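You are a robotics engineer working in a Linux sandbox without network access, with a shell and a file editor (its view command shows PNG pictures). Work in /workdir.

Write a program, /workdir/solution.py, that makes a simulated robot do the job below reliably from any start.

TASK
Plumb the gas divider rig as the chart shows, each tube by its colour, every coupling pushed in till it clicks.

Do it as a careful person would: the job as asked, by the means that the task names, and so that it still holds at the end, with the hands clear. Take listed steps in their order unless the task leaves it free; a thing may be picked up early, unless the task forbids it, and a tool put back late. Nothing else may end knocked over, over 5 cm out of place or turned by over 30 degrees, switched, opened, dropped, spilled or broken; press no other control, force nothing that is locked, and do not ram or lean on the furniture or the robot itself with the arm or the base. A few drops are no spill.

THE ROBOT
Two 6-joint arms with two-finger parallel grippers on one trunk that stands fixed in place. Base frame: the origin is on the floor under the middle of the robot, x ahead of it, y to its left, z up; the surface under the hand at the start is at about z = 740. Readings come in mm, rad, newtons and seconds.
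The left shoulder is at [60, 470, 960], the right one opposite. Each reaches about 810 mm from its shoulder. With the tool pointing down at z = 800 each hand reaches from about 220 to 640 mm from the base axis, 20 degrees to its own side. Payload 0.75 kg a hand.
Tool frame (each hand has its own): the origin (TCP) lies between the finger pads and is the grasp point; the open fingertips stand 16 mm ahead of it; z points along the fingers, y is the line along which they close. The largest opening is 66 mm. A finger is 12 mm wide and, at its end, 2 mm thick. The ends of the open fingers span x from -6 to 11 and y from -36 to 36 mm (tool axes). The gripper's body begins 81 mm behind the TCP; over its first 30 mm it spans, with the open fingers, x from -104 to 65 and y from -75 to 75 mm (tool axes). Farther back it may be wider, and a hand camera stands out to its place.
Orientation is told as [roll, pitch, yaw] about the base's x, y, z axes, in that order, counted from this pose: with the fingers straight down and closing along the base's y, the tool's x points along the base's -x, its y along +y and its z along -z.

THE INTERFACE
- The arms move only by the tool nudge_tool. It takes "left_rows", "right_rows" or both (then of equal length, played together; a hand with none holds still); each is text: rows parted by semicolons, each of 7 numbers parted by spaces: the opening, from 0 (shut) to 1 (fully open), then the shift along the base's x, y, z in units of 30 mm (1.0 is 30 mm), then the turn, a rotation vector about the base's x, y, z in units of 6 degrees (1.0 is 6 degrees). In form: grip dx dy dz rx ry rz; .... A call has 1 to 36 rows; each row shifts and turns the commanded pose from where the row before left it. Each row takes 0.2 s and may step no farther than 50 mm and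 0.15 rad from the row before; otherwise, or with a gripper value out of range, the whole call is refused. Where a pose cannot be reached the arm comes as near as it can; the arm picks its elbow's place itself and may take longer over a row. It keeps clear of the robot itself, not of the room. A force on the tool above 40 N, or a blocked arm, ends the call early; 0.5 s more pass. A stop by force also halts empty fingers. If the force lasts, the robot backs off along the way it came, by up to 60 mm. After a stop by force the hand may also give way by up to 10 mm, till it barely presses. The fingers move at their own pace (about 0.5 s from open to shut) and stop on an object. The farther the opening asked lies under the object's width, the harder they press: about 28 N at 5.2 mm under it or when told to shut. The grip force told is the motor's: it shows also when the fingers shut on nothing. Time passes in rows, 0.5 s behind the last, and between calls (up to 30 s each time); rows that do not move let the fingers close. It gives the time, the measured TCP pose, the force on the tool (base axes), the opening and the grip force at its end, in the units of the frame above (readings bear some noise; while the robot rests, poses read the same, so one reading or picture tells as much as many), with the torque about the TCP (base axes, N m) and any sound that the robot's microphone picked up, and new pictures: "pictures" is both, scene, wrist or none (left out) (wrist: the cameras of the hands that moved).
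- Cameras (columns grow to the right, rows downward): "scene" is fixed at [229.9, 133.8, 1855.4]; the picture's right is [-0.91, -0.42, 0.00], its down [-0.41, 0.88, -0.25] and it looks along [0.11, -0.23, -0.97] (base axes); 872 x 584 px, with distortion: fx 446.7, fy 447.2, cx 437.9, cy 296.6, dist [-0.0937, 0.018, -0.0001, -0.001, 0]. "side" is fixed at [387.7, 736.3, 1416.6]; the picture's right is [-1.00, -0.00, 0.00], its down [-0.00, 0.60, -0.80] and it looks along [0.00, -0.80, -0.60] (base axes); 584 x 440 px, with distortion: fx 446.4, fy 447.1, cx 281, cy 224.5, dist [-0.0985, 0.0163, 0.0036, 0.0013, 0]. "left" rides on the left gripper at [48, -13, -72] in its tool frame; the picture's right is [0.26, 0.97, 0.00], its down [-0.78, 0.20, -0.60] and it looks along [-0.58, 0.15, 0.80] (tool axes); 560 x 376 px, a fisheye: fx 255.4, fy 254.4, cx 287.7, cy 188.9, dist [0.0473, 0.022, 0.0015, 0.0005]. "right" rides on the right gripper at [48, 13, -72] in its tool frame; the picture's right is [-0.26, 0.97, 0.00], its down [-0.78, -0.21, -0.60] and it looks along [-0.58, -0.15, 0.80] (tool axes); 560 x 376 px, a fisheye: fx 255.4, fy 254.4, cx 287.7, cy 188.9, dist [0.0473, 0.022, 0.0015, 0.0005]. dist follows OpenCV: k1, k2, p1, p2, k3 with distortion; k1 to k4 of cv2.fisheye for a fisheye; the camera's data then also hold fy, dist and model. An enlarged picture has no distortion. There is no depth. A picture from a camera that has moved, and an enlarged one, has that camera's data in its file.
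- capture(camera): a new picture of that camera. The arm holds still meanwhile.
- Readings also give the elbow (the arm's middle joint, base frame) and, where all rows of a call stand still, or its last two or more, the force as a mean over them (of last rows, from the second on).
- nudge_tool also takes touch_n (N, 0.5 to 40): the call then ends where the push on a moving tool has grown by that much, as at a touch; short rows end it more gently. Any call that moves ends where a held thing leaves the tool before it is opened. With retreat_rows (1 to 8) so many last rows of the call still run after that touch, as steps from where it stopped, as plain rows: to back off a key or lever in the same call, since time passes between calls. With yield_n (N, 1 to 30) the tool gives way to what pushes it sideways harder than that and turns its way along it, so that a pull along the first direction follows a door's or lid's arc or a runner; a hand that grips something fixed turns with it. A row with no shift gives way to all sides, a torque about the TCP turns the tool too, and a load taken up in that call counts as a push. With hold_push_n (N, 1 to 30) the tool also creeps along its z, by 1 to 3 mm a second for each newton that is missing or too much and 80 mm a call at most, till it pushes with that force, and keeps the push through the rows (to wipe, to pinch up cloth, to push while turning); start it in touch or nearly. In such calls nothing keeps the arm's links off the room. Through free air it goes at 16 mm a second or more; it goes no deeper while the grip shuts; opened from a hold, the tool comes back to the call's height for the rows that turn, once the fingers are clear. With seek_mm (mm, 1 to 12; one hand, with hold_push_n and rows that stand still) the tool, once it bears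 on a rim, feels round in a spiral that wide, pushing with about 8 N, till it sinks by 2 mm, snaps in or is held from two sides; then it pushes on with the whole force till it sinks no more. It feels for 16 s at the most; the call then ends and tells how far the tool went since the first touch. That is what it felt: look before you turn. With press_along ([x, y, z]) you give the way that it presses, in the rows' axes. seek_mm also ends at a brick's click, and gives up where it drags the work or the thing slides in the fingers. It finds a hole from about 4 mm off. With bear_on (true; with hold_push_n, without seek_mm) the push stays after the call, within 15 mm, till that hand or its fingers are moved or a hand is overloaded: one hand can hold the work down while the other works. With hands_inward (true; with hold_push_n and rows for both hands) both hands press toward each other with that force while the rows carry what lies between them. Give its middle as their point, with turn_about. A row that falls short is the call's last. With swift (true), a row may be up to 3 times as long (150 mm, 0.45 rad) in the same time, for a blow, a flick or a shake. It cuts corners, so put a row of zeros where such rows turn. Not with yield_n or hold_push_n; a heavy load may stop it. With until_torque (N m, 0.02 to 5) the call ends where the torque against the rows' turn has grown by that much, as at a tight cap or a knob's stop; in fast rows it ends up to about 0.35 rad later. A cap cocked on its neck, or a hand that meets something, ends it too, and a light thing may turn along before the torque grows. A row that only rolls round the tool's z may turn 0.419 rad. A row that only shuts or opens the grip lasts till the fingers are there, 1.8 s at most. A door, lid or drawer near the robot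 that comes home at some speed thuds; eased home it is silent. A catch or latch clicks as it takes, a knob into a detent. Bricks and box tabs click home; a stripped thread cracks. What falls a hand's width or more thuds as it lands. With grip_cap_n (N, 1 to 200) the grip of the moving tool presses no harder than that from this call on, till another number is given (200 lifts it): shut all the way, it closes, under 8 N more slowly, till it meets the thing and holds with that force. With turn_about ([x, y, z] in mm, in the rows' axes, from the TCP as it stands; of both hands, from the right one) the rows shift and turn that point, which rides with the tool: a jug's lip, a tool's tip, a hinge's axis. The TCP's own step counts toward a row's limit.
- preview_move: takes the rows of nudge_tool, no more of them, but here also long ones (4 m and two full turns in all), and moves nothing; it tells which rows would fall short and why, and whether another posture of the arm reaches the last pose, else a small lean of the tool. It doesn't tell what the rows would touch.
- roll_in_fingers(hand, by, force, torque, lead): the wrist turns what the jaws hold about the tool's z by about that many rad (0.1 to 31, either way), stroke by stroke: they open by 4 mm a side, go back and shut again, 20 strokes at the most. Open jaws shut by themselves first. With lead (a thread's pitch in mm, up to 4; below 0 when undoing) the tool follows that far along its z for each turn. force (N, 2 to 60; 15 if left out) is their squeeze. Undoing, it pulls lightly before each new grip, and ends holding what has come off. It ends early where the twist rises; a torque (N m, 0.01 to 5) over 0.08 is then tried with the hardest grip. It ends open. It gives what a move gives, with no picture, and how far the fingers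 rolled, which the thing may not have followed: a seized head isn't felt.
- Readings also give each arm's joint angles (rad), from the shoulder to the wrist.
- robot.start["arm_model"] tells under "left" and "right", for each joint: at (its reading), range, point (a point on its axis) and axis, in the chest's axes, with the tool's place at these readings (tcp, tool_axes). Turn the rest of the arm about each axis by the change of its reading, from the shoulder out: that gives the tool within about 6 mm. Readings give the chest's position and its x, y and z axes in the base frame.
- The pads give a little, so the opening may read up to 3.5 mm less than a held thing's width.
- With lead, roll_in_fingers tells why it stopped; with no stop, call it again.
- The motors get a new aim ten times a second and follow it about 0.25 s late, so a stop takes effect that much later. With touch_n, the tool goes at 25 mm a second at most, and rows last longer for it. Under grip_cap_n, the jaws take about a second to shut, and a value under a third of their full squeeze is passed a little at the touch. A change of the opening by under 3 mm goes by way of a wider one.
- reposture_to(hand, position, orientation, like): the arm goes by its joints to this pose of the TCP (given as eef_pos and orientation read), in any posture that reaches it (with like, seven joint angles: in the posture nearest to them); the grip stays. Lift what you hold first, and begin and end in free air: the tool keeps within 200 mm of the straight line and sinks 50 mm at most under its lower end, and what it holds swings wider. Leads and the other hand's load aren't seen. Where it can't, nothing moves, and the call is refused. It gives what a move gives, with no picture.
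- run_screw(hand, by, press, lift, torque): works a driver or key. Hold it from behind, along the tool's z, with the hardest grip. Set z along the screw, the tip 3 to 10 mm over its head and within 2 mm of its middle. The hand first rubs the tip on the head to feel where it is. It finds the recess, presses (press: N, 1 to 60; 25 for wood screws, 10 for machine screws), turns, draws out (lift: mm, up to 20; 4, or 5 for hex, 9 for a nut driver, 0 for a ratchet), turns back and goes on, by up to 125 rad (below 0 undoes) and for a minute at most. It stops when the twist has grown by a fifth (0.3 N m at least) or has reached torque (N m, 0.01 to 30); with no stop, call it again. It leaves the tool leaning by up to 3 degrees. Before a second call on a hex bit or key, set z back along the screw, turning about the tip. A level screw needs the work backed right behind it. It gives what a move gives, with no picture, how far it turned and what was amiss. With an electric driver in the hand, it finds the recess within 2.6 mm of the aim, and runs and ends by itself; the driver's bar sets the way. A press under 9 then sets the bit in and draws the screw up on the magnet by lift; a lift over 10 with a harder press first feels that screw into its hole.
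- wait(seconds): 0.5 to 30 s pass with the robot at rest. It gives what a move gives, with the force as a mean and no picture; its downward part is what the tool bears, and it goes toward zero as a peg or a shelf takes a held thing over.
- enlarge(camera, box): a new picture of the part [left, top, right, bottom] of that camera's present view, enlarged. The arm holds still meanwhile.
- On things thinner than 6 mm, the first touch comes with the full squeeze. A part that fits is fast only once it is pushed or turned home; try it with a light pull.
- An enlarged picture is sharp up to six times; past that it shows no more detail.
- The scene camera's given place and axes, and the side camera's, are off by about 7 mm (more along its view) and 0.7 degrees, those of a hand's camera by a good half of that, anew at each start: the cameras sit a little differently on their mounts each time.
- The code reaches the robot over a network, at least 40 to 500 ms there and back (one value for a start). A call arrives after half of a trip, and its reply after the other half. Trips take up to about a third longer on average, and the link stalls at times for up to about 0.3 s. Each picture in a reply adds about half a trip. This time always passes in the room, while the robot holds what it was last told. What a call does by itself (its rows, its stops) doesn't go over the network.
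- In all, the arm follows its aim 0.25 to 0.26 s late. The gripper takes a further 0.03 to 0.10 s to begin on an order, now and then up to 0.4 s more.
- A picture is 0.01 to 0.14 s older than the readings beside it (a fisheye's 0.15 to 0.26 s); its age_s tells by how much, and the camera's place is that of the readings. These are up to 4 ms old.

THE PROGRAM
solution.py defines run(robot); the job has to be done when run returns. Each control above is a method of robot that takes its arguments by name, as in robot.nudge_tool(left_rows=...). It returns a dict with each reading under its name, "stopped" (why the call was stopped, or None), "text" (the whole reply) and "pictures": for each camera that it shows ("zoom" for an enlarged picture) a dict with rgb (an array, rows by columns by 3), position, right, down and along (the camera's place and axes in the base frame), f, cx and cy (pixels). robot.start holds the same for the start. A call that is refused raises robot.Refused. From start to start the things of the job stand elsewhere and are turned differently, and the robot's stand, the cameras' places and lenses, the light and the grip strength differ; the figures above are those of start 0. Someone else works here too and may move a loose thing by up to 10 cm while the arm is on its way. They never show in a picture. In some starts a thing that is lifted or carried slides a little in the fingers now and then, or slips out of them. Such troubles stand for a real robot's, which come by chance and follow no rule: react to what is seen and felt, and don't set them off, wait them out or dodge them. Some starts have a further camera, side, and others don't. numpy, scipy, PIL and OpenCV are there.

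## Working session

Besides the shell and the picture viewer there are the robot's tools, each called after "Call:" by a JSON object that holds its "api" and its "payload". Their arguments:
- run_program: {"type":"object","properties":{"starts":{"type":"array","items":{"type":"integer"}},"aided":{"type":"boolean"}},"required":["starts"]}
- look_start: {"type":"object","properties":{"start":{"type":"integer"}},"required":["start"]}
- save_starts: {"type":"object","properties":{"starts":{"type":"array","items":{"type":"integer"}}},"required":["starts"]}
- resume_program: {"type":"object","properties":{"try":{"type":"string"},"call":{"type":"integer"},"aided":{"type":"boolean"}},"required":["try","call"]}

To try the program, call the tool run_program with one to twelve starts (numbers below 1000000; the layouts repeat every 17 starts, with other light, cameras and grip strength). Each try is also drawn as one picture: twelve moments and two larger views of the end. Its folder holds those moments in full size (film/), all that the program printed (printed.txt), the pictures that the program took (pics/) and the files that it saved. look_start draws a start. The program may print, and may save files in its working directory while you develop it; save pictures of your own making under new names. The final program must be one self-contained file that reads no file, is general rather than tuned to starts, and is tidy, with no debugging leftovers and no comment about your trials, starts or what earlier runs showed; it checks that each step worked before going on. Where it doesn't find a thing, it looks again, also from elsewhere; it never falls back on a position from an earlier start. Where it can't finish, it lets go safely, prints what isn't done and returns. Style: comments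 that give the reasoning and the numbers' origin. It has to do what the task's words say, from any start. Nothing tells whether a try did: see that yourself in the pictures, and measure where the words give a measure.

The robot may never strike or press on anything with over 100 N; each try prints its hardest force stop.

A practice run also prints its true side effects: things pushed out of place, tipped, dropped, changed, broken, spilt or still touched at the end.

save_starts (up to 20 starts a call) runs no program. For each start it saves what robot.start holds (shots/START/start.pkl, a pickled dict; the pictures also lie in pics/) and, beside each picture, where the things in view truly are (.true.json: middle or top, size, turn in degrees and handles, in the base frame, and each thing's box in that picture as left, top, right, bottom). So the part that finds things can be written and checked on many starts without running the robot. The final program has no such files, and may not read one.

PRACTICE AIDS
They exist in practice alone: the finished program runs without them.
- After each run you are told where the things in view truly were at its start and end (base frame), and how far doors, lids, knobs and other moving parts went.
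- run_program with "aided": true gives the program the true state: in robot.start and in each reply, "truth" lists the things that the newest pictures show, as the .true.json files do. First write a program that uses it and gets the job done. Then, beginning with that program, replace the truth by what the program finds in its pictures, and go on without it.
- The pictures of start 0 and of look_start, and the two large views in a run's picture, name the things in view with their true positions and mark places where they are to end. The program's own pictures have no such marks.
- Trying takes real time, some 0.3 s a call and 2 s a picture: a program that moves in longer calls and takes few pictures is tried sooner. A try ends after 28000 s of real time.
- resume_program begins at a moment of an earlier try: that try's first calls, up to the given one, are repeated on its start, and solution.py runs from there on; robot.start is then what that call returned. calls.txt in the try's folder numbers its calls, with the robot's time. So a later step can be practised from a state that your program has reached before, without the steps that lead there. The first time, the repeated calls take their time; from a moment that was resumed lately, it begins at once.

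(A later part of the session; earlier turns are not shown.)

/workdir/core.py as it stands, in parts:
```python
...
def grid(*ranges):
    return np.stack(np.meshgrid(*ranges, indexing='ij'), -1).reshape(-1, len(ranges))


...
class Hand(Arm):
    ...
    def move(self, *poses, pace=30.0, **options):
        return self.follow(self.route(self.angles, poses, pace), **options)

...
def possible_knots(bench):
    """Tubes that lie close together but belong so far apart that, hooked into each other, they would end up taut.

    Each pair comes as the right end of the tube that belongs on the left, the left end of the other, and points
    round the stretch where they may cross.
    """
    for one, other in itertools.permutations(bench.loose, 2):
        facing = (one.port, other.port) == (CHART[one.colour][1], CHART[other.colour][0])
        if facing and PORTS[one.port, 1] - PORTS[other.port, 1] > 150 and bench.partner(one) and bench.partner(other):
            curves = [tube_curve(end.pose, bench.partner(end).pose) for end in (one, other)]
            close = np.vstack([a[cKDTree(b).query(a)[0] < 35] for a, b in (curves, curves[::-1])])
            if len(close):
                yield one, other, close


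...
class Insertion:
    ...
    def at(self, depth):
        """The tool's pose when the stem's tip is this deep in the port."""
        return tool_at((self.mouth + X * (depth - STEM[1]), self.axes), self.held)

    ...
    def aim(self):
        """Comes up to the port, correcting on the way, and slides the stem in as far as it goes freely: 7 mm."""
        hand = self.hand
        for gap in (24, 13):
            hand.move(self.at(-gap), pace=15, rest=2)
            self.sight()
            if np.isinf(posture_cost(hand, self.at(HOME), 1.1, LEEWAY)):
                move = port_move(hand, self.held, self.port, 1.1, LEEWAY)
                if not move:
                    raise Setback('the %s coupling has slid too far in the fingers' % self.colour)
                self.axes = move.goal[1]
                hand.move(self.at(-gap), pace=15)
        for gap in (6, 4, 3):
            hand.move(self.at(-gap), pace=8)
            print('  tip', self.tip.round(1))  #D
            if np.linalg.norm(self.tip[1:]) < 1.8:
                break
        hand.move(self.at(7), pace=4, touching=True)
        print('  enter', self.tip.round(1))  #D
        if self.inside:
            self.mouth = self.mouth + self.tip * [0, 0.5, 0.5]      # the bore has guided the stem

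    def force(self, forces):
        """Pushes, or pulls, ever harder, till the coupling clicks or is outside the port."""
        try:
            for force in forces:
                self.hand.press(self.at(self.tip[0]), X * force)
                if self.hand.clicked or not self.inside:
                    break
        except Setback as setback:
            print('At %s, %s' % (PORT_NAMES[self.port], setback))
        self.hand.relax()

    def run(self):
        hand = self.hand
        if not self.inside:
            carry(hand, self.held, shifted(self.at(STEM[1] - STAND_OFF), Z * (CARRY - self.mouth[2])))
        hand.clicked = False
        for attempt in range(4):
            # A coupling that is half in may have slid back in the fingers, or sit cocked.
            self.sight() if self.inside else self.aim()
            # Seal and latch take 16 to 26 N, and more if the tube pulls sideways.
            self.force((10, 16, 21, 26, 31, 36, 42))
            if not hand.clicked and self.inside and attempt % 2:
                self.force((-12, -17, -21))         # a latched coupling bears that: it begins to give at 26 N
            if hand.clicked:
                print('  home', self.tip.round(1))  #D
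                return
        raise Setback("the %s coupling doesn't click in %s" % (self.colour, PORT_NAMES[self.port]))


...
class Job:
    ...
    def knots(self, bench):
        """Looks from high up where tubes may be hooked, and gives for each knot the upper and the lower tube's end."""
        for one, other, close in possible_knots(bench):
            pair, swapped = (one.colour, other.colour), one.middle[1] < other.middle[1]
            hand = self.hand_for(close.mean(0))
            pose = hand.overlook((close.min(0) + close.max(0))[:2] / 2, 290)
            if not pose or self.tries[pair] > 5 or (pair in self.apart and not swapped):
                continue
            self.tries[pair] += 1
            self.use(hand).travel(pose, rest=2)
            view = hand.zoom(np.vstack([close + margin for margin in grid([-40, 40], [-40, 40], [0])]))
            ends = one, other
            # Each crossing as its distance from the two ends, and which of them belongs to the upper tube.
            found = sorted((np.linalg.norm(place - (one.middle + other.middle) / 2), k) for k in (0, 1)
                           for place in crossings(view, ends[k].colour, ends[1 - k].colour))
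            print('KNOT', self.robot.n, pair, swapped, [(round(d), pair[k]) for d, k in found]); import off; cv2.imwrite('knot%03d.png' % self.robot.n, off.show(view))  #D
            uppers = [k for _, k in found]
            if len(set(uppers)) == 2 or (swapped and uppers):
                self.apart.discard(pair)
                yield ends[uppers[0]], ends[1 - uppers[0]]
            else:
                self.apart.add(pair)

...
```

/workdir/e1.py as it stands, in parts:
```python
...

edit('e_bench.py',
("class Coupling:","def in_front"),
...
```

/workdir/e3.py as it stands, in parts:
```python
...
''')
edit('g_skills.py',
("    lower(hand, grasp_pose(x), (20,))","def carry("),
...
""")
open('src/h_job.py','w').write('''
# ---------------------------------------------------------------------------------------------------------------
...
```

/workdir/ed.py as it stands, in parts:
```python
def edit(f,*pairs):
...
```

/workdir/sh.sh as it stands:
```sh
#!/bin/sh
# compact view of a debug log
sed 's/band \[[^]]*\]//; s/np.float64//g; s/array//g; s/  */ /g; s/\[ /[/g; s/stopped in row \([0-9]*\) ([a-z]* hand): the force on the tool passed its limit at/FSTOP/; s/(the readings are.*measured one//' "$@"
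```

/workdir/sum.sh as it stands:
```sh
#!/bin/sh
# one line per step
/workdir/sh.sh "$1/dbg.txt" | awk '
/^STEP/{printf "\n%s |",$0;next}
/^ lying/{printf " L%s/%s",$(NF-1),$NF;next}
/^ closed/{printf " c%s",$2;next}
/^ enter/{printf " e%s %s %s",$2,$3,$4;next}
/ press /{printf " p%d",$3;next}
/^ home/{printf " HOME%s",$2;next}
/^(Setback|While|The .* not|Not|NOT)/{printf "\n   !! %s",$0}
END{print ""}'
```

```bash
cd /workdir; cat > e4.py <<'E'
from ed import edit
edit('e_bench.py',"query(a)[0] < 35]","query(a)[0] < 75]")
edit('h_job.py',"grid([-40, 40], [-40, 40], [0])","grid([-25, 25], [-40, 40], [0])")
edit('g_skills.py',
'"""Comes up to the port, correcting on the way, and slides the stem in as far as it goes freely: 7 mm."""','"""Comes up to the port, looking and correcting on the way."""',
"""        hand.move(self.at(7), pace=4, touching=True)
""",'''
    def enter(self):
        """Slides the stem in as far as it goes freely: 7 mm."""
        self.hand.move(self.at(7), pace=4, touching=True)
''',
"""        try:
            for force in forces:""","""        try:
            if not self.inside:
                self.enter()
            for force in forces:""")
E
python3 e4.py; ./build.sh; cp core.py solution.py; python3 t10.py 2>&1 | grep 'knot\|upper' | sed 's/array//g;s/np.float64//g'
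```

```text
>> knot blue purple [-330.46 -607.59    7.  ] [-118.65 -474.44    7.  ] [('left', (([-305., -331.,  290.]), (0.01))), ('right', (([-261., -566.,  290.]), 0.0))]
>>    upper blue : blue [-111.67 -471.27    7.  ] 3 right [ -14. -250.   40.] 3
>>    upper purple : green [ -81.39 -738.97    7.  ] 7 right [ -90. -712.    7.] None
>> knot blue purple [-324.18 -537.31    7.  ] [-130.83 -437.91    7.  ] [('left', (([-307., -277.,  290.]), 0.0)), ('right', (([-259., -510.,  290.]), 0.0))]
>>    upper blue : blue [-111.52 -432.7     7.  ] 5 right [-110. -622.    7.] None
>>    upper purple : purple [ -65.47 -559.25    7.  ] 8 right [-150. -402.    7.] None
>> knot blue purple [-292.95 -395.64    7.  ] [ -94.57 -317.53    7.  ] [('left', (([-243., -276.,  290.]), 0.0)), ('right', (([-234., -380.,  290.]), (0.24)))]
>>    upper blue : blue [ -74.58 -339.76    7.  ] 5 right [ -90. -432.    7.] None
>>    upper purple : purple [ -90.46 -391.08    7.  ] 8 right [ -90. -302.    7.] None
>> knot blue purple [-304.27 -537.4     7.  ] [-103.42 -412.27    7.  ] [('left', (([-284., -261.,  290.]), 0.0)), ('right', (([-237., -500.,  290.]), 0.0))]
>>    upper blue : blue [ -53.72 -446.32    7.  ] 5 right [-150. -572.    7.] None
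>>    upper purple : purple [ -95.46 -537.5     7.  ] 8 right [-130. -412.    7.] None
```

Call:
{"api": "run_program", "payload": {"starts": [28,29,30,26,35,25], "aided": true}}

```text
start 28: the program ran to its end; ended at 1351 s after 586 calls; force stops 14, the hardest at 47 N; side effects: none; picture: runs/015_start28/film.png
truly, at the start (base frame, mm): yellow tube middle [381.0, 88.0, 744.0]; yellow coupling middle [521.0, 127.0, 747.0], turned -99.0 degrees; yellow coupling middle [509.0, 48.0, 747.0], turned -99.0 degrees; red tube middle [291.0, 116.0, 743.0]; red coupling middle [428.0, 142.0, 747.0], turned -96.0 degrees; red coupling middle [420.0, 63.0, 747.0], turned -96.0 degrees; blue tube middle [322.0, -147.0, 744.0]; blue coupling middle [446.0, -72.0, 747.0], turned -75.0 degrees; blue coupling middle [456.0, -150.0, 747.0], turned -74.0 degrees; green tube middle [373.0, -391.0, 743.0]; green coupling middle [505.0, -436.0, 747.0], turned -126.0 degrees; green coupling middle [459.0, -501.0, 747.0], turned -126.0 degrees; purple tube middle [368.0, -257.0, 744.0]; purple coupling middle [501.0, -280.0, 747.0], turned -124.0 degrees; purple coupling middle [485.0, -316.0, 747.0], turned -99.0 degrees
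truly, at the end (base frame, mm): yellow tube middle [423.0, 129.0, 760.0]; yellow coupling middle [552.0, 208.0, 780.0], turned -91.0 degrees; yellow coupling middle [553.0, 98.0, 780.0], turned -90.0 degrees; red tube middle [375.0, 221.0, 750.0]; red coupling middle [553.0, 282.0, 780.0], turned -90.0 degrees; red coupling middle [421.0, 61.0, 747.0], turned -129.0 degrees; blue tube middle [368.0, 12.0, 750.0]; blue coupling middle [553.0, 32.0, 780.0], turned -90.0 degrees; blue coupling middle [422.0, -87.0, 747.0], turned -100.0 degrees; green tube middle [422.0, -237.0, 758.0]; green coupling middle [553.0, -198.0, 780.0], turned -89.0 degrees; green coupling middle [553.0, -292.0, 780.0], turned -90.0 degrees; purple tube middle [324.0, -234.0, 743.0]; purple coupling middle [418.0, -119.0, 747.0], turned -73.0 degrees; purple coupling middle [485.0, -316.0, 747.0], turned -99.0 degrees; peg board middle [428.0, 780.0, 750.0], turned -90.0 degrees
6 plugged; setbacks 14

start 29: the program ran to its end; ended at 728 s after 365 calls; force stops 2, the hardest at 40 N; side effects: none; picture: runs/015_start29/film.png
truly, at the start (base frame, mm): yellow tube middle [275.0, 174.0, 744.0]; yellow coupling middle [409.0, 140.0, 747.0], turned -120.0 degrees; yellow coupling middle [374.0, 73.0, 747.0], turned -118.0 degrees; red tube middle [289.0, 236.0, 744.0]; red coupling middle [425.0, 273.0, 747.0], turned -92.0 degrees; red coupling middle [421.0, 196.0, 747.0], turned -92.0 degrees; blue tube middle [317.0, -13.0, 744.0]; blue coupling middle [439.0, 72.0, 747.0], turned -88.0 degrees; blue coupling middle [442.0, -8.0, 747.0], turned -88.0 degrees; green tube middle [342.0, -317.0, 743.0]; green coupling middle [482.0, -318.0, 747.0],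 turned -107.0 degrees; green coupling middle [459.0, -394.0, 747.0], turned -107.0 degrees; purple tube middle [290.0, -87.0, 743.0]; purple coupling middle [427.0, -61.0, 747.0], turned -96.0 degrees; purple coupling middle [420.0, -140.0, 747.0], turned -96.0 degrees
truly, at the end (base frame, mm): yellow tube middle [410.0, 149.0, 766.0]; yellow coupling middle [503.0, 257.0, 780.0], turned -88.0 degrees; yellow coupling middle [503.0, 148.0, 780.0], turned -90.0 degrees; red tube middle [412.0, 173.0, 761.0]; red coupling middle [503.0, 332.0, 780.0], turned -90.0 degrees; red coupling middle [503.0, -12.0, 780.0], turned -91.0 degrees; blue tube middle [377.0, -24.0, 756.0]; blue coupling middle [502.0, 82.0, 780.0], turned -90.0 degrees; blue coupling middle [503.0, -80.0, 780.0], turned -89.0 degrees; green tube middle [371.0, -202.0, 758.0]; green coupling middle [503.0, -148.0, 780.0], turned -90.0 degrees; green coupling middle [502.0, -242.0, 780.0], turned -89.0 degrees; purple tube middle [371.0, -369.0, 757.0]; purple coupling middle [503.0, -308.0, 780.0], turned -90.0 degrees; purple coupling middle [503.0, -420.0, 780.0], turned -90.0 degrees; bridge tube middle [378.0, 830.0, 773.0], turned -90.0 degrees
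10 plugged; setbacks 3

start 30: the program ran to its end; ended at 587 s after 304 calls; force stops 2, the hardest at 40 N; side effects: none; picture: runs/015_start30/film.png
truly, at the start (base frame, mm): yellow tube middle [355.0, 58.0, 745.0]; yellow coupling middle [490.0, 72.0, 747.0], turned -99.0 degrees; yellow coupling middle [478.0, -7.0, 747.0], turned -99.0 degrees; red tube middle [272.0, 73.0, 743.0]; red coupling middle [382.0, 158.0, 747.0], turned -69.0 degrees; red coupling middle [411.0, 84.0, 747.0], turned -69.0 degrees; blue tube middle [375.0, -154.0, 743.0]; blue coupling middle [497.0, -85.0, 747.0], turned -77.0 degrees; blue coupling middle [514.0, -164.0, 747.0], turned -78.0 degrees; green tube middle [375.0, -296.0, 744.0]; green coupling middle [510.0, -331.0, 747.0], turned -120.0 degrees; green coupling middle [469.0, -399.0, 747.0], turned -120.0 degrees; purple tube middle [337.0, -238.0, 744.0]; purple coupling middle [472.0, -257.0, 747.0], turned -115.0 degrees; purple coupling middle [445.0, -333.0, 747.0], turned -114.0 degrees
truly, at the end (base frame, mm): yellow tube middle [426.0, 137.0, 757.0]; yellow coupling middle [553.0, 208.0, 780.0], turned -90.0 degrees; yellow coupling middle [553.0, 98.0, 780.0], turned -90.0 degrees; red tube middle [450.0, 114.0, 764.0]; red coupling middle [553.0, 282.0, 780.0], turned -90.0 degrees; red coupling middle [553.0, -62.0, 780.0], turned -90.0 degrees; blue tube middle [423.0, -56.0, 757.0]; blue coupling middle [553.0, 32.0, 780.0], turned -88.0 degrees; blue coupling middle [553.0, -130.0, 780.0], turned -89.0 degrees; green tube middle [429.0, -277.0, 758.0]; green coupling middle [553.0, -198.0, 780.0], turned -90.0 degrees; green coupling middle [553.0, -292.0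, 780.0], turned -90.0 degrees; purple tube middle [421.0, -411.0, 758.0]; purple coupling middle [552.0, -358.0, 780.0], turned -90.0 degrees; purple coupling middle [553.0, -470.0, 780.0], turned -90.0 degrees
10 plugged; setbacks 0

start 26: the program ran to its end; ended at 826 s after 355 calls; force stops 0; side effects: none; picture: runs/015_start26/film.png
truly, at the start (base frame, mm): yellow tube middle [343.0, 51.0, 743.0]; yellow coupling middle [482.0, 69.0, 747.0], turned -99.0 degrees; yellow coupling middle [469.0, -10.0, 747.0], turned -99.0 degrees; red tube middle [324.0, 239.0, 743.0]; red coupling middle [464.0, 249.0, 747.0], turned -103.0 degrees; red coupling middle [446.0, 171.0, 747.0], turned -103.0 degrees; blue tube middle [360.0, -142.0, 744.0]; blue coupling middle [498.0, -117.0, 747.0], turned -96.0 degrees; blue coupling middle [489.0, -197.0, 747.0], turned -96.0 degrees; green tube middle [362.0, -468.0, 743.0]; green coupling middle [462.0, -370.0, 747.0], turned -62.0 degrees; green coupling middle [499.0, -441.0, 747.0], turned -62.0 degrees; purple tube middle [387.0, -201.0, 743.0]; purple coupling middle [521.0, -164.0, 747.0], turned -91.0 degrees; purple coupling middle [520.0, -244.0, 747.0], turned -91.0 degrees
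truly, at the end (base frame, mm): yellow tube middle [423.0, 142.0, 756.0]; yellow coupling middle [553.0, 208.0, 780.0], turned -90.0 degrees; yellow coupling middle [553.0, 98.0, 780.0], turned -91.0 degrees; red tube middle [450.0, 112.0, 763.0]; red coupling middle [553.0, 282.0, 780.0], turned -90.0 degrees; red coupling middle [553.0, -62.0, 780.0], turned -90.0 degrees; blue tube middle [434.0, -12.0, 757.0]; blue coupling middle [553.0, 32.0, 780.0], turned -89.0 degrees; blue coupling middle [553.0, -130.0, 780.0], turned -90.0 degrees; green tube middle [439.0, -294.0, 762.0]; green coupling middle [553.0, -198.0, 780.0], turned -90.0 degrees; green coupling middle [553.0, -292.0, 780.0], turned -90.0 degrees; purple tube middle [426.0, -390.0, 765.0]; purple coupling middle [553.0, -358.0, 780.0], turned -90.0 degrees; purple coupling middle [552.0, -470.0, 780.0], turned -90.0 degrees; bridge tube middle [428.0, 780.0, 773.0], turned -90.0 degrees
10 plugged; setbacks 0

start 35: the program ran to its end; ended at 809 s after 423 calls; force stops 2, the hardest at 40 N; side effects: none; picture: runs/015_start35/film.png
truly, at the start (base frame, mm): yellow tube middle [292.0, 6.0, 743.0]; yellow coupling middle [411.0, 78.0, 747.0], turned -76.0 degrees; yellow coupling middle [431.0, 1.0, 747.0], turned -76.0 degrees; red tube middle [295.0, 200.0, 743.0]; red coupling middle [403.0, 289.0, 747.0], turned -67.0 degrees; red coupling middle [434.0, 215.0, 747.0], turned -67.0 degrees; blue tube middle [330.0, -248.0, 743.0]; blue coupling middle [457.0, -188.0, 747.0], turned -82.0 degrees; blue coupling middle [469.0, -267.0, 747.0], turned -82.0 degrees; green tube middle [347.0, -444.0, 743.0]; green coupling middle [470.0, -377.0, 747.0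], turned -78.0 degrees; green coupling middle [486.0, -455.0, 747.0], turned -78.0 degrees; purple tube middle [316.0, -286.0, 744.0]; purple coupling middle [442.0, -229.0, 747.0], turned -79.0 degrees; purple coupling middle [455.0, -308.0, 747.0], turned -80.0 degrees
truly, at the end (base frame, mm): yellow tube middle [422.0, 160.0, 756.0]; yellow coupling middle [553.0, 208.0, 780.0], turned -90.0 degrees; yellow coupling middle [553.0, 98.0, 780.0], turned -90.0 degrees; red tube middle [450.0, 111.0, 760.0]; red coupling middle [553.0, 282.0, 780.0], turned -90.0 degrees; red coupling middle [553.0, -62.0, 779.0], turned -89.0 degrees; blue tube middle [422.0, -44.0, 758.0]; blue coupling middle [553.0, 32.0, 780.0], turned -89.0 degrees; blue coupling middle [552.0, -130.0, 779.0], turned -90.0 degrees; green tube middle [421.0, -238.0, 758.0]; green coupling middle [553.0, -198.0, 780.0], turned -90.0 degrees; green coupling middle [552.0, -292.0, 780.0], turned -89.0 degrees; purple tube middle [421.0, -421.0, 758.0]; purple coupling middle [552.0, -358.0, 780.0], turned -90.0 degrees; purple coupling middle [553.0, -470.0, 780.0], turned -90.0 degrees
10 plugged; setbacks 1

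start 25: the program ran to its end; ended at 769 s after 367 calls; force stops 2, the hardest at 40 N; side effects: none; picture: runs/015_start25/film.png
truly, at the start (base frame, mm): yellow tube middle [384.0, -30.0, 743.0]; yellow coupling middle [524.0, -18.0, 747.0], turned -102.0 degrees; yellow coupling middle [507.0, -97.0, 747.0], turned -102.0 degrees; red tube middle [373.0, 275.0, 743.0]; red coupling middle [510.0, 245.0, 747.0], turned -119.0 degrees; red coupling middle [471.0, 175.0, 747.0], turned -119.0 degrees; blue tube middle [300.0, -168.0, 743.0]; blue coupling middle [428.0, -111.0, 747.0], turned -83.0 degrees; blue coupling middle [438.0, -191.0, 747.0], turned -83.0 degrees; green tube middle [270.0, -430.0, 743.0]; green coupling middle [409.0, -411.0, 747.0], turned -99.0 degrees; green coupling middle [396.0, -490.0, 747.0], turned -99.0 degrees; purple tube middle [403.0, -314.0, 743.0]; purple coupling middle [538.0, -278.0, 747.0], turned -92.0 degrees; purple coupling middle [536.0, -358.0, 747.0], turned -92.0 degrees
truly, at the end (base frame, mm): yellow tube middle [424.0, 133.0, 756.0]; yellow coupling middle [553.0, 208.0, 780.0], turned -90.0 degrees; yellow coupling middle [552.0, 98.0, 780.0], turned -91.0 degrees; red tube middle [451.0, 113.0, 758.0]; red coupling middle [553.0, 282.0, 780.0], turned -90.0 degrees; red coupling middle [553.0, -62.0, 779.0], turned -90.0 degrees; blue tube middle [422.0, -49.0, 759.0]; blue coupling middle [552.0, 32.0, 780.0], turned -89.0 degrees; blue coupling middle [553.0, -130.0, 780.0], turned -90.0 degrees; green tube middle [427.0, -274.0, 758.0]; green coupling middle [553.0, -198.0, 780.0], turned -90.0 degrees; green coupling middle [552.0, -292.0, 780.0], turned -90.0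 degrees; purple tube middle [422.0, -406.0, 758.0]; purple coupling middle [553.0, -358.0, 780.0], turned -90.0 degrees; purple coupling middle [553.0, -470.0, 780.0], turned -90.0 degrees
10 plugged; setbacks 0
```

```bash
cd /workdir; sed -i 's#^/^(Setback#/^KNOT/{printf "\\n   %s",$0}\n/^(At |Setback#' sum.sh; sed -i 's/The \.\* not/The .* out of/' sum.sh; ./sum.sh runs/015_start28 | cut -c1-190
```

```text
   KNOT 26 ('blue', 'purple') False [(131, 'purple'), (177, 'blue')]
STEP 26 purple [-66. -560. 7.] -33 -> 8 park [-150. -402. 7.] 20 right [45. 0.] 0 0.41 -2 [15. 15.] -1.0 | L452/1.0 c12.6
   KNOT 43 ('blue', 'purple') True [(193, 'blue')]
STEP 44 yellow [-60. -233. 7.] -9 -> 2 park [-70. -212. 7.] 0 left [45. 0.] 0 0.15 -2 [15. 15.] -1.0 | L348/0.99 c12.6
   KNOT 61 ('blue', 'purple') True [(193, 'blue')]
STEP 61 blue [-121. -355. 7.] 15 -> 3 right [45. 0.] 0 0.67 -2 [15. 15.] -1.0 | L447/1.0 c12.6 e[6.7 0.2 0.2] p10 p16 p21 p26 HOME[12.9
   KNOT 91 ('blue', 'purple') True [(79, 'blue')]
STEP 91 blue [-109. -432. 7.] -2 -> 5 park [-150. -362. 7.] 0 right [15. 0.] 0 0.0 -2 [15. 15.] -1.0 | L507/1.0 c12.9
   KNOT 119 ('blue', 'purple') False []
STEP 119 green [-62. -714. 7.] -35 -> 6 right [30. 0.] 0 0.0 -2 [15. 15.] -1.0 | L488/0.99 c12.6 e[4.9 0.1 -0.3] p10 p16 p21 p26 HOME[14.2
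STEP 144 green [-107. -779. 7.] -47 -> 7 right [30. 0.] 0 0.16 -2 [15. 15.] -1.0 | L491/0.97 c12.6 e[5.4 0.1 -0.2] p10 p16 p21 p26 HOME[14.4
STEP 170 red [-139. -139. 7.] -5 -> 0 left [25. 0.] 0 0.02 -2 [15. 8.8] 3.0 | L462/0.87 c12.6 e[5.2 -0.2 0.2] p10 p16 p21 p26 HOME[12.8
STEP 196 yellow [-67. -213. 7.] 5 -> 2 left [40. 0.] 0 0.06 -2 [15. 15.] -1.0 | L325/0.65 c12.6 e[5.6 -0. -0. p10 p16 p21 p26 HOME[11.6
   !! Setback: the right arm FSTOP 47 N 
   !! Setback: the right arm FSTOP 40 N 
   !! Setback: the right arm FSTOP 40 N 
   !! Setback: the right arm FSTOP 40 N 
STEP 329 yellow [-48. -154. 7.] -11 -> 1 left [30. 0.] 0 0.0 -2 [15. 15.] -1.0 | L406/0.99 c12.6 e[6.5 0.3 0.3] p10 p16 p21 HOME[13.
   !! Setback: the right arm FSTOP 47 N 
   !! Setback: the right arm FSTOP 40 N 
   !! Setback: the right arm FSTOP 40 N 
   !! Setback: the right arm FSTOP 40 N 
   !! Setback: the right arm FSTOP 40 N 
   !! Setback: the right arm FSTOP 40 N 
   !! Setback: the right arm FSTOP 40 N 
   !! Setback: the right arm FSTOP 40 N 
   !! Setback: the right arm FSTOP 40 N 
   !! Setback: the right arm FSTOP 40 N 
   !! Not done: the purple tube is not latched in flow meter OUT.
   !! Not done: the purple tube is not latched in analyser feed IN.
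   !! Not done: the red tube is not latched in divider SPAN.
   !! Not done: the blue tube is not latched in divider AIR.
```

```bash
cd /workdir; ./sh.sh runs/015_start28/dbg.txt | grep -B3 -A1 '^Setback' | cut -c1-200 | head -50; for s in 29 30 26 35 25; do echo "== $s"; ./sum.sh runs/015_start$s | sed 's/ p10 p16//; s/\. / /g; s/-2 \[15 15.\] -1.0//' | cut -c1-170; done
```

```text
 236 left [-110.9 202. 188. ] err [-2. -1.7 -12. ] [-0.2 1.8 0.1] q [2 21 92 1 65 15] dq [-3 28 4 -2 0 -4] F [-15.3 -1.4 -3.5] 29.6 487.7
 237 left [-208.3 191.7 251.6] err [3.3 1.3 9.9] [0.5 -1.5 -0.5] q [-1 0 105 3 74 -3] dq [-1 -15 -19 8 8 6] F [12.1 0.9 2.5] 29.6 489.2
 238 right [-251.5 -920.2 208.7] err [22.1 78.7 8.7] [3.4 1.6 -6.3] q [-34 4 109 -1 67 -44] dq [218 -93 76 21 56 325] F [5. -0.3 5. ] 29.6 FSTOP 47 N  491.9
Setback: the right arm FSTOP 47 N 
 239 right [-187.8 -869.5 179.2] err [-3.1 -1.7 -5.8] [-0.1 1.3 0.5] q [-19 12 107 -4 59 -35] dq [-3 14 4 -10 3 -7] F [-11.6 3. -0.1] 29.6 493.6
--
 260 right [-271.8 -736.5 211.3] err [1.8 2.3 11.3] [0.7 -1.2 0.2] q [6 -13 124 -4 63 -10] dq [1 -25 -20 11 23 -6] F [14.1 1.9 3.1] 29.6 547.8
 261 right [-114.7 -868.4 187.5] err [-1.1 0.5 -12.5] [0.5 1.4 0.1] q [-15 23 90 -4 65 -31] dq [0 27 6 1 -6 -2] F [-15. 5. -2.6] 29.6 550.2
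 262 right [-205.3 -922.2 204.1] err [68.2 76.7 4.1] [1.9 -1.1 11.9] q [-30 11 103 0 65 -59] dq [285 18 -34 37 19 64] F [-7.3 3.2 -1.5] 29.6 FSTOP 40 N  552.3
Setback: the right arm FSTOP 40 N 
 263 right [-184.1 -869.2 180.2] err [0.6 -1.4 -4.8] [-0.2 1. 0.2] q [-19 12 106 -4 59 -34] dq [2 19 -6 -11 2 3] F [2.1 -1.7 7.7] 29.6 554.4
--
 284 right [-272.6 -736.5 211.2] err [1. 2.3 11.2] [0.5 -1.2 0.6] q [6 -13 124 -4 63 -10] dq [2 -28 -18 9 24 -11] F [13.1 2.4 3.3] 29.6 610.3
 285 right [-113.8 -869.5 187.6] err [-0.3 -0.7 -12.4] [0.5 1.2 -0.5] q [-15 23 90 -3 65 -31] dq [-3 28 4 3 -10 4] F [-15.1 4.4 -3.9] 29.6 612.8
 286 right [-206.2 -922.1 204.1] err [67.4 76.8 4.1] [2.1 -1.1 11.6] q [-31 11 103 0 65 -59] dq [283 16 -31 39 20 66] F [-10.7 5.2 -2.2] 29.6 FSTOP 40 N  614.7
Setback: the right arm FSTOP 40 N 
 287 right [-183. -869.2 179.7] err [1.7 -1.4 -5.3] [-0.6 1.3 -0. ] q [-18 12 106 -4 59 -34] dq [8 25 -12 -20 4 18] F [2.1 -1.8 8. ] 29.6 616.8
--
 308 right [-271. -737. 212.4] err [2.6 1.8 12.4] [0.4 -1.1 0.6] q [6 -12 124 -5 63 -10] dq [2 -23 -26 7 28 -11] F [12.8 3.5 2.5] 29.6 672.5
 309 right [-114.3 -867. 187.2] err [-0.8 1.9 -12.8] [0.6 1.3 -0.3] q [-15 23 90 -3 65 -30] dq [2 26 8 4 -9 6] F [-15.4 5.1 -3.5] 29.6 675.0
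 310 right [-207.9 -922. 204.7] err [65.7 76.9 4.7] [2.2 -1.2 11.9] q [-31 10 103 1 65 -60] dq [279 11 -27 43 21 57] F [-11.9 7.2 -2.6] 29.6 FSTOP 40 N  677.0
Setback: the right arm FSTOP 40 N 
 311 right [-182.3 -868.5 180. ] err [2.4 -0.7 -5. ] [-0.2 1.3 -0.2] q [-18 12 106 -4 59 -34] dq [8 27 -15 -15 8 19] F [3.2 -2.2 7.3] 29.6 679.1
--
 367 left [-109.2 204. 193.3] err [-0.4 0.3 -6.7] [-0.4 1.4 0.1] q [2 21 92 1 65 15] dq [4 22 -7 -7 11 4] F [-14.3 -1.8 -3.4] 29.6 806.0
 368 left [-210.1 190.3 248.5] err [1.5 -0. 6.8] [0.5 -0.8 -0.5] q [-1 0 105 3 74 -3] dq [-7 -10 -13 10 10 -1] F [13.1 -0.2 0.5] 29.6 807.5
 369 right [-252.4 -920.2 209.8] err [21.2 78.7 9.8] [3.5 1.5 -6.5] q [-34 4 109 0 67 -45] dq [214 -97 76 24 59 324] F [4.2 2. 6.2] 29.6 FSTOP 47 N  810.2
Setback: the right arm FSTOP 47 N 
 370 right [-188.9 -869.5 178.2] err [-4.2 -1.7 -6.8] [-0.4 1.2 0.7] q [-19 11 107 -4 59 -35] dq [-1 10 12 -16 -6 -6] F [-12.7 3.9 0. ] 29.6 811.9
--
 391 right [-272.8 -738.6 211. ] err [0.8 0.2 11. ] [0.3 -1.4 0.3] q [6 -13 124 -5 63 -10] dq [-3 -31 -14 4 21 -10] F [12.5 1.8 3.1] 29.6 866.4
 392 right [-113.8 -868. 189. ] err [-0.3 0.9 -11. ] [0.6 1.3 -0.3] q [-15 23 89 -3 65 -30] dq [0 26 1 4 -3 4] F [-15.8 4.6 -3.6] 29.6 868.9
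 393 right [-205.9 -922.5 202.9] err [67.6 76.4 2.9] [2. -0.8 11.5] q [-30 11 103 0 65 -59] dq [285 20 -32 35 18 71] F [-8.2 3.9 -1.7] 29.6 FSTOP 40 N  870.9
Setback: the right arm FSTOP 40 N 
 394 right [-183.6 -869.4 180.2] err [1.1 -1.6 -4.8] [-0.4 1.2 0.3] q [-18 12 106 -4 59 -34] dq [5 22 -10 -16 4 7] F [2.1 -1.3 6.9] 29.6 872.9
--
 415 right [-271.7 -736.1 209.8] err [1.8 2.7 9.8] [0.4 -1.4 0.4] q [6 -13 124 -5 62 -9] dq [7 -25 -15 6 15 -2] F [13.2 3. 2.6] 29.6 926.4
 416 right [-115.8 -868.3 189.5] err [-2.3 0.5 -10.5] [0.5 1.2 -0.3] q [-15 22 90 -3 65 -31] dq [-1 18 11 2 -7 3] F [-15.2 4.8 -2.5] 29.6 928.8
 417 right [-203.4 -922.4 202.8] err [70.1 76.5 2.8] [2. -0.7 11.1] q [-30 11 102 0 65 -58] dq [290 27 -41 33 21 86] F [-7.1 2.5 -0.5] 29.6 FSTOP 40 N  930.8
Setback: the right arm FSTOP 40 N 
 418 right [-183.4 -869. 186.1] err [1.3 -1.2 1.1] [-0.7 0.1 0.2] q [-18 11 106 -4 59 -34] dq [5 2 -7 -14 3 8] F [14.8 -5.5 0.8] 29.6 932.9
--
 439 right [-271.2 -737. 210.5] err [2.4 1.8 10.5] [0.4 -1.5 0.5] q [6 -13 124 -5 62 -10] dq [3 -26 -16 6 15 -8] F [12.5 2.7 3.6] 29.6 985.9
 440 right [-114.9 -868.3 190.2] err [-1.3 0.6 -9.8] [0.7 1.5 -0.2] q [-15 23 89 -3 66 -31] dq [-2 24 0 4 4 0] F [-14.9 4.9 -3. ] 29.6 988.3
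 441 right [-204. -922.2 202.2] err [69.6 76.6 2.2] [1.9 -1. 11.3] q [-30 11 103 0 64 -59] dq [288 24 -35 36 14 78] F [-6.6 3.7 -1.4] 29.6 FSTOP 40 N  990.3
Setback: the right arm FSTOP 40 N 
 442 right [-184.7 -869. 180.1] err [-0. -1.2 -4.9] [-0.4 1.2 -0. ] q [-18 12 106 -4 59 -34] dq [5 19 -5 -17 3 13] F [-1.5 1.1 4.2] 29.6 992.4
--
 463 right [-272.2 -738.3 211. ] err [1.4 0.6 11. ] [0.5 -1.6 0.2] q [5 -13 124 -5 62 -10] dq [-5 -32 -13 9 16 -12] F [12.9 2.2 3.3] 29.6 1045.0
 464 right [-113.5 -867.6 189.3] err [0.1 1.2 -10.7] [0.6 1.7 -0.3] q [-15 23 89 -3 66 -30] dq [2 30 -6 2 6 7] F [-16. 4.9 -4.4] 29.6 1047.5
== 29

   KNOT 26 ('blue', 'purple') False [(92, 'blue'), (198, 'blue')]
STEP 27 red [-92 -60 7.] -2 -> 0 left [20 0.] 10 0.16  | L522/1.0 c12.8 e[4.9 0.1 0.1] p21 p26 HOME[12.5
STEP 53 yellow [-109 -189 7.] -29 -> 1 left [20 0.] 0 0.06  | L525/1.0 c12.8 e[0.3 -0.7 -2.9] p21 p26 p31
   !! At supply AIR, the left arm FSTOP 40 N  p21
   !! At supply AIR, the left arm FSTOP 40 N  HOME[12.3
STEP 83 yellow [-144 -257 7.] -27 -> 2 left [40 0.] 0 0.11  | L459/1.0 c12.6 e[1.3 -0.9 -2 p10 e[5.7 -0.1 -0.5] p21 p26 HOME[13.4
STEP 115 blue [-78 -260 7.] 2 -> 3 left [40 0.] 0 0.05  | L454/1.0 c12.6 e[5.6 -0.3 -0.9] p21 p26 HOME[12.8
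STEP 141 purple [-98 -472 7.] -5 -> 9 park [-110 -442 7.] 0 right [15 0.] 0 0.0  | L508/0.97 c12.8
STEP 159 green [-36 -648 7.] -16 -> 6 right [45 0.] -10 0.34  | L518/0.99 c12.8 e[6.3 0.1 -0.7] p21 p26 HOME[13.1
STEP 188 green [-58 -725 7.] -22 -> 7 right [30 0.] -10 0.12  | L528/1.0 c12.8 e[5.3 -0.1 -0.7] p21 HOME[14.
STEP 224 purple [-109 -443 7.] 2 -> 9 right [30 0.] 0 0.1 -2 [15 12.7] -1.0 | L544/1.0 c12.6 e[6.7 -0 -0.6] p21 p26 HOME[14.
STEP 252 purple [-110 -408 7.] 51 -> 8 right [25 0.] 10 0.88  | L492/1.0 c12.8 e[6.2 0.1 -0.2] p21 HOME[14.1
STEP 278 blue [-74 -341 7.] 2 -> 5 right [40 0.] 0 0.06  | L482/1.0 c12.6 e[4.9 0.1 -0.2] p21 p26 p31 HOME[13.
   !! Setback: no loose coupling is in sight and in reach
   !! Setback: no loose coupling is in sight and in reach
   !! Setback: no loose coupling is in sight and in reach
STEP 333 red [-39 -121 7.] -47 -> 4 left [25 0.] 20 1.96  | L498/0.99 c12.8 e[4.3 -0.2 0.2] p21 p26 HOME[13.6
== 30

   KNOT 26 ('blue', 'purple') False [(105, 'purple'), (204, 'purple')]
STEP 26 blue [-54 -446 7.] 11 -> 5 right [30 0.] 0 0.01  | L489/0.99 c12.5 e[4.2 0.4 0.1] p21 p26 HOME[13.6
STEP 51 red [-186 -126 7.] 22 -> 0 left [25 0.] 0 0.02  | L540/1.0 c12.5 e[6.5 0.1 -0.4] p21 HOME[13.9
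STEP 76 yellow [-77 -209 7.] -9 -> 1 left [30 0.] 0 0.0  | L428/0.99 c12.5 e[5.8 -0.1 -0 p21 p26 HOME[13.2
STEP 103 yellow [-90 -288 7.] -20 -> 2 left [40 0.] 0 0.06  | L380/1.0 c12.5 e[5.8 -0.1 -0.1] p21 p26
   !! At scrubber IN, the left arm FSTOP 40 N  HOME[12.9
STEP 129 green [-57 -610 7.] -29 -> 6 right [35 0.] 0 0.02  | L489/0.99 c12.5 e[6.2 0.1 -0.4] p21 p26 HOME[13.4
STEP 154 green [-97 -678 7.] -31 -> 7 right [30 0.] 0 0.01  | L496/0.99 c12.5 e[6.4 0.3 0 p21 p26 HOME[13.2
STEP 179 purple [-122 -611 7.] -23 -> 9 right [20 0.] 0 0.05  | L525/0.99 c12.5 e[5.1 0.3 0.1] p21 p26
   !! At analyser feed IN, the right arm FSTOP 40 N  HOME[12.1
STEP 204 purple [-84 -529 7.] 18 -> 8 right [40 0.] -10 0.5  | L515/1.0 c12.5 e[4.4 0 -0.3] p21 p26 HOME[12.5
STEP 231 blue [-71 -368 7.] 13 -> 3 right [45 0.] 0 0.71  | L465/0.96 c12.5 e[6.7 -0 -0.4] p21 p26 HOME[13.2
STEP 257 red [-151 -204 7.] -49 -> 4 park [-150 -312 7.] -40 left [15 0.] 0 0.49 -2 [8.8 15 ] -1.0 | L506/0.99 c12.5
STEP 274 red [-152 -313 7.] -58 -> 4 right [30 0.] 20 1.52  | L481/0.99 c12.5 e[5 0.2 0.2] p21 p26 HOME[12.3
== 26

   KNOT 26 ('blue', 'purple') True [(199, 'blue')]
STEP 26 blue [-69 -399 7.] -7 -> 3 right [45 0.] 0 0.68  | L443/0.99 c12.6 e[5.1 0.4 -0.1] p21 p26 p31 HOME[13.
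   KNOT 58 ('blue', 'purple') True [(135, 'blue')]
STEP 58 blue [-78 -477 7.] -20 -> 5 right [30 0.] 0 0.01  | L491/1.0 c12.9 e[5 -0 -0.3] p21 p26 HOME[14.
STEP 84 red [-103 -32 7.] -11 -> 0 left [20 0.] 10 0.16  | L506/0.99 c12.6 e[6.1 -0.2 -0.2] p21 HOME[12.7
STEP 107 green [-105 -654 7.] 29 -> 6 right [35 0.] 10 0.23  | L499/1.0 c12.6 e[6.6 -0 -0.6] p21 HOME[14.
STEP 134 green [-66 -722 7.] -20 -> 7 right [30 0.] -10 0.2  | L485/1.0 c12.6 e[6.6 -0.2 -0.5] p21 p26 HOME[14.
STEP 161 purple [-48 -525 7.] -2 -> 9 right [40 0.] 0 0.14  | L445/0.99 c12.6 e[6.3 -0 -0.2] p21 HOME[13.9
STEP 188 purple [-43 -447 7.] 38 -> 8 right [30 0.] 0 1.26 -2 [15 9.4] -1.0 | L464/1.0 c12.9 e[6.2 -0.1 -0.8] p21 p26 HOME[14.1
STEP 216 red [-121 -110 7.] -13 -> 4 park [-110 -332 7.] -20 left [45 0.] 10 0.56  | L402/1.0 c12.6
STEP 234 yellow [-86 -212 7.] -9 -> 1 left [30 0.] 0 0.0  | L434/1.0 c12.6 e[1.1 -0 -1.3] p10 e[6 0.4 0 p21 HOME[12.8
STEP 268 yellow [-99 -291 7.] -9 -> 2 left [45 0.] 0 0.11 -2 [15 14.7] -1.0 | L327/0.99 c12.6 e[5.3 0.1 0.2] p21 p26 HOME[11.7
STEP 297 red [-130 -296 7.] -76 -> 4 park [-130 -312 7.] -20 left [45 0.] 0 0.21  | L408/1.0 c12.6
STEP 314 red [-131 -315 7.] -49 -> 4 right [30 0.] 20 1.22  | L488/1.0 c12.9 e[2.6 1 -1.7] p21 p26 HOME[14.3
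== 35

   KNOT 26 ('blue', 'purple') True [(208, 'purple')]
STEP 26 green [-81 -738 7.] 11 -> 7 park [-90 -712 7.] -20 right [0 0.] 0 0.07  | L521/0.97 c12.8
   KNOT 43 ('blue', 'purple') True [(208, 'purple')]
STEP 43 purple [-112 -591 7.] 9 -> 9 right [35 0.] -20 0.58  | L518/1.0 c12.9 e[6.5 -0.4 -0.7] p21 p26 HOME[14.1
   KNOT 73 ('blue', 'purple') True [(109, 'purple')]
STEP 73 purple [-125 -513 7.] 33 -> 8 park [-130 -592 7.] 20 right [0 0.] 0 0.07 -2 [10.5 15 ] -1.0 | L517/0.99 c12.8
   KNOT 91 ('blue', 'purple') False []
STEP 92 yellow [-157 -205 7.] 15 -> 1 left [30 0.] 0 0.0  | L423/1.0 c12.8 e[4.8 -0.1 -0.1] p21 p26 HOME[12.6
STEP 119 red [-165 5 7.] 23 -> 0 left [30 0.] 0 0.0  | L471/0.99 c23.0
   !! Setback: the fingers shut to 23.0 mm on the red coupling
STEP 138 red [-166 6 7.] 22 -> 0 left [30 0.] 0 0.0  | L477/0.99 c12.8 e[5.5 -0.4 -0.4] p21 p26 HOME[13.3
STEP 161 red [-131 -70 7.] 38 -> 4 park [-190 -292 7.] -20 left [30 0.] 0 0.07 -7 [8.8 15 ] 3.0 | L484/0.79 c12.8
STEP 181 yellow [-131 -280 7.] -49 -> 2 left [30 0.] 0 0.06  | L396/1.0 c12.8 e[6 -0 0.4] p21 p26
   !! At scrubber IN, the left arm FSTOP 40 N  HOME[12.7
STEP 207 blue [-111 -470 7.] 9 -> 3 right [40 0.] 0 0.64  | L511/0.99 c12.9 e[4.8 0.8 -0.5] p21 p26 HOME[14.5
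STEP 236 red [-176 -316 7.] -73 -> 4 park [-130 -312 7.] -20 left [30 0.] 0 0.3 -2 [15 14.1] -1.0 | L430/0.99 c12.8
STEP 254 red [-126 -314 7.] -49 -> 4 right [30 0.] 20 1.15  | L515/1.0 c12.8 e[0.4 1.7 -2.4] p10 e[5.8 -0.1 -0.2] p21 p26 HOME[13.
STEP 289 blue [-96 -545 7.] -57 -> 5 park [-70 -522 7.] -20 right [30 0.] 0 0.07 -2 [8.8 15 ] 3.0 | L538/1.0 c12.8
STEP 310 blue [-67 -519 7.] -40 -> 5 right [30 0.] 0 0.0  | L488/1.0 c12.8 e[5.5 0.4 -0.4] p21 HOME[12.8
STEP 338 green [-98 -659 7.] 13 -> 6 right [35 0.] 20 0.99  | L468/1.0 c12.8 e[5.8 -0.2 -0.6] p21 p26 HOME[13.6
STEP 366 purple [-127 -589 7.] 33 -> 8 right [35 0.] 20 1.34  | L488/1.0 c12.9 e[6.1 0.2 -0.4] p21 p26 HOME[13.1
STEP 392 green [-63 -715 7.] -44 -> 7 right [30 0.] 0 0.26  | L506/0.99 c12.8 e[5.8 0.1 -0.3] p21 HOME[12.6
== 25

STEP 24 blue [-129 -473 7.] 7 -> 5 right [40 0.] 0 0.08  | L469/1.0 c12.7 e[7.1 -0 0.2] p21 p26 HOME[13.8
STEP 50 red [-57 -36 7.] -29 -> 0 left [20 0.] 0 0.1  | L507/1.0 c12.7 e[5.2 -0.1 -0.2] p21 p26 HOME[13.
STEP 76 green [-160 -692 7.] -9 -> 6 right [30 0.] -20 0.51  | L534/0.99 c12.7 e[6.1 -0.1 -0.1] p21 p26
   !! At divider MIX, the right arm FSTOP 40 N  HOME[13.
STEP 101 purple [-32 -640 7.] -3 -> 9 right [45 0.] -10 0.67  | L499/1.0 c12.8 e[6.5 -0 -0.2] p21 HOME[13.6
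STEP 126 purple [-29 -561 7.] 0 -> 8 park [-70 -532 7.] 0 right [45 0.] -10 0.56  | L500/0.97 c12.8
STEP 141 green [-169 -768 7.] -60 -> 7 right [30 0.] 0 0.41  | L492/0.99 c12.8 e[5.8 -0.3 -1 p21 p26 HOME[12.9
STEP 166 purple [-64 -530 7.] 22 -> 8 right [40 0.] -20 1.17  | L468/0.99 c12.8 e[5.4 0.3 -0.7] p21 p26 HOME[15.
STEP 193 red [-96 -105 7.] -29 -> 4 park [-190 -292 7.] -20 left [15 0.] 0 0.07  | L508/0.99 c12.7
STEP 213 yellow [-44 -300 7.] -11 -> 1 left [45 0.] -10 0.38  | L403/0.96 c12.8 e[6.1 0.1 0.1] p21 HOME[12.8
STEP 240 yellow [-59 -376 7.] -33 -> 2 park [-110 -312 7.] -20 right [45 0.] 10 0.66  | L420/0.99 c12.8
STEP 257 yellow [-107 -316 7.] -20 -> 2 left [45 0.] 0 0.1  | L412/0.99 c12.7 e[3.9 -0 0 p21 p26 HOME[12.4
STEP 287 blue [-138 -393 7.] 0 -> 3 right [45 0.] 0 0.5  | L449/1.0 c12.7 e[6.1 0.3 -0.1] p21 p26 HOME[13.
STEP 313 red [-186 -254 7.] -80 -> 4 park [-150 -312 7.] -20 left [45 0.] 0 0.15  | L398/1.0 c12.7
STEP 333 red [-149 -314 7.] -60 -> 4 right [30 0.] 20 1.39  | L507/1.0 c12.8 e[5 0 -0.7] p21 p26
   !! At divider SPAN, the right arm FSTOP 40 N  HOME[12.5
```

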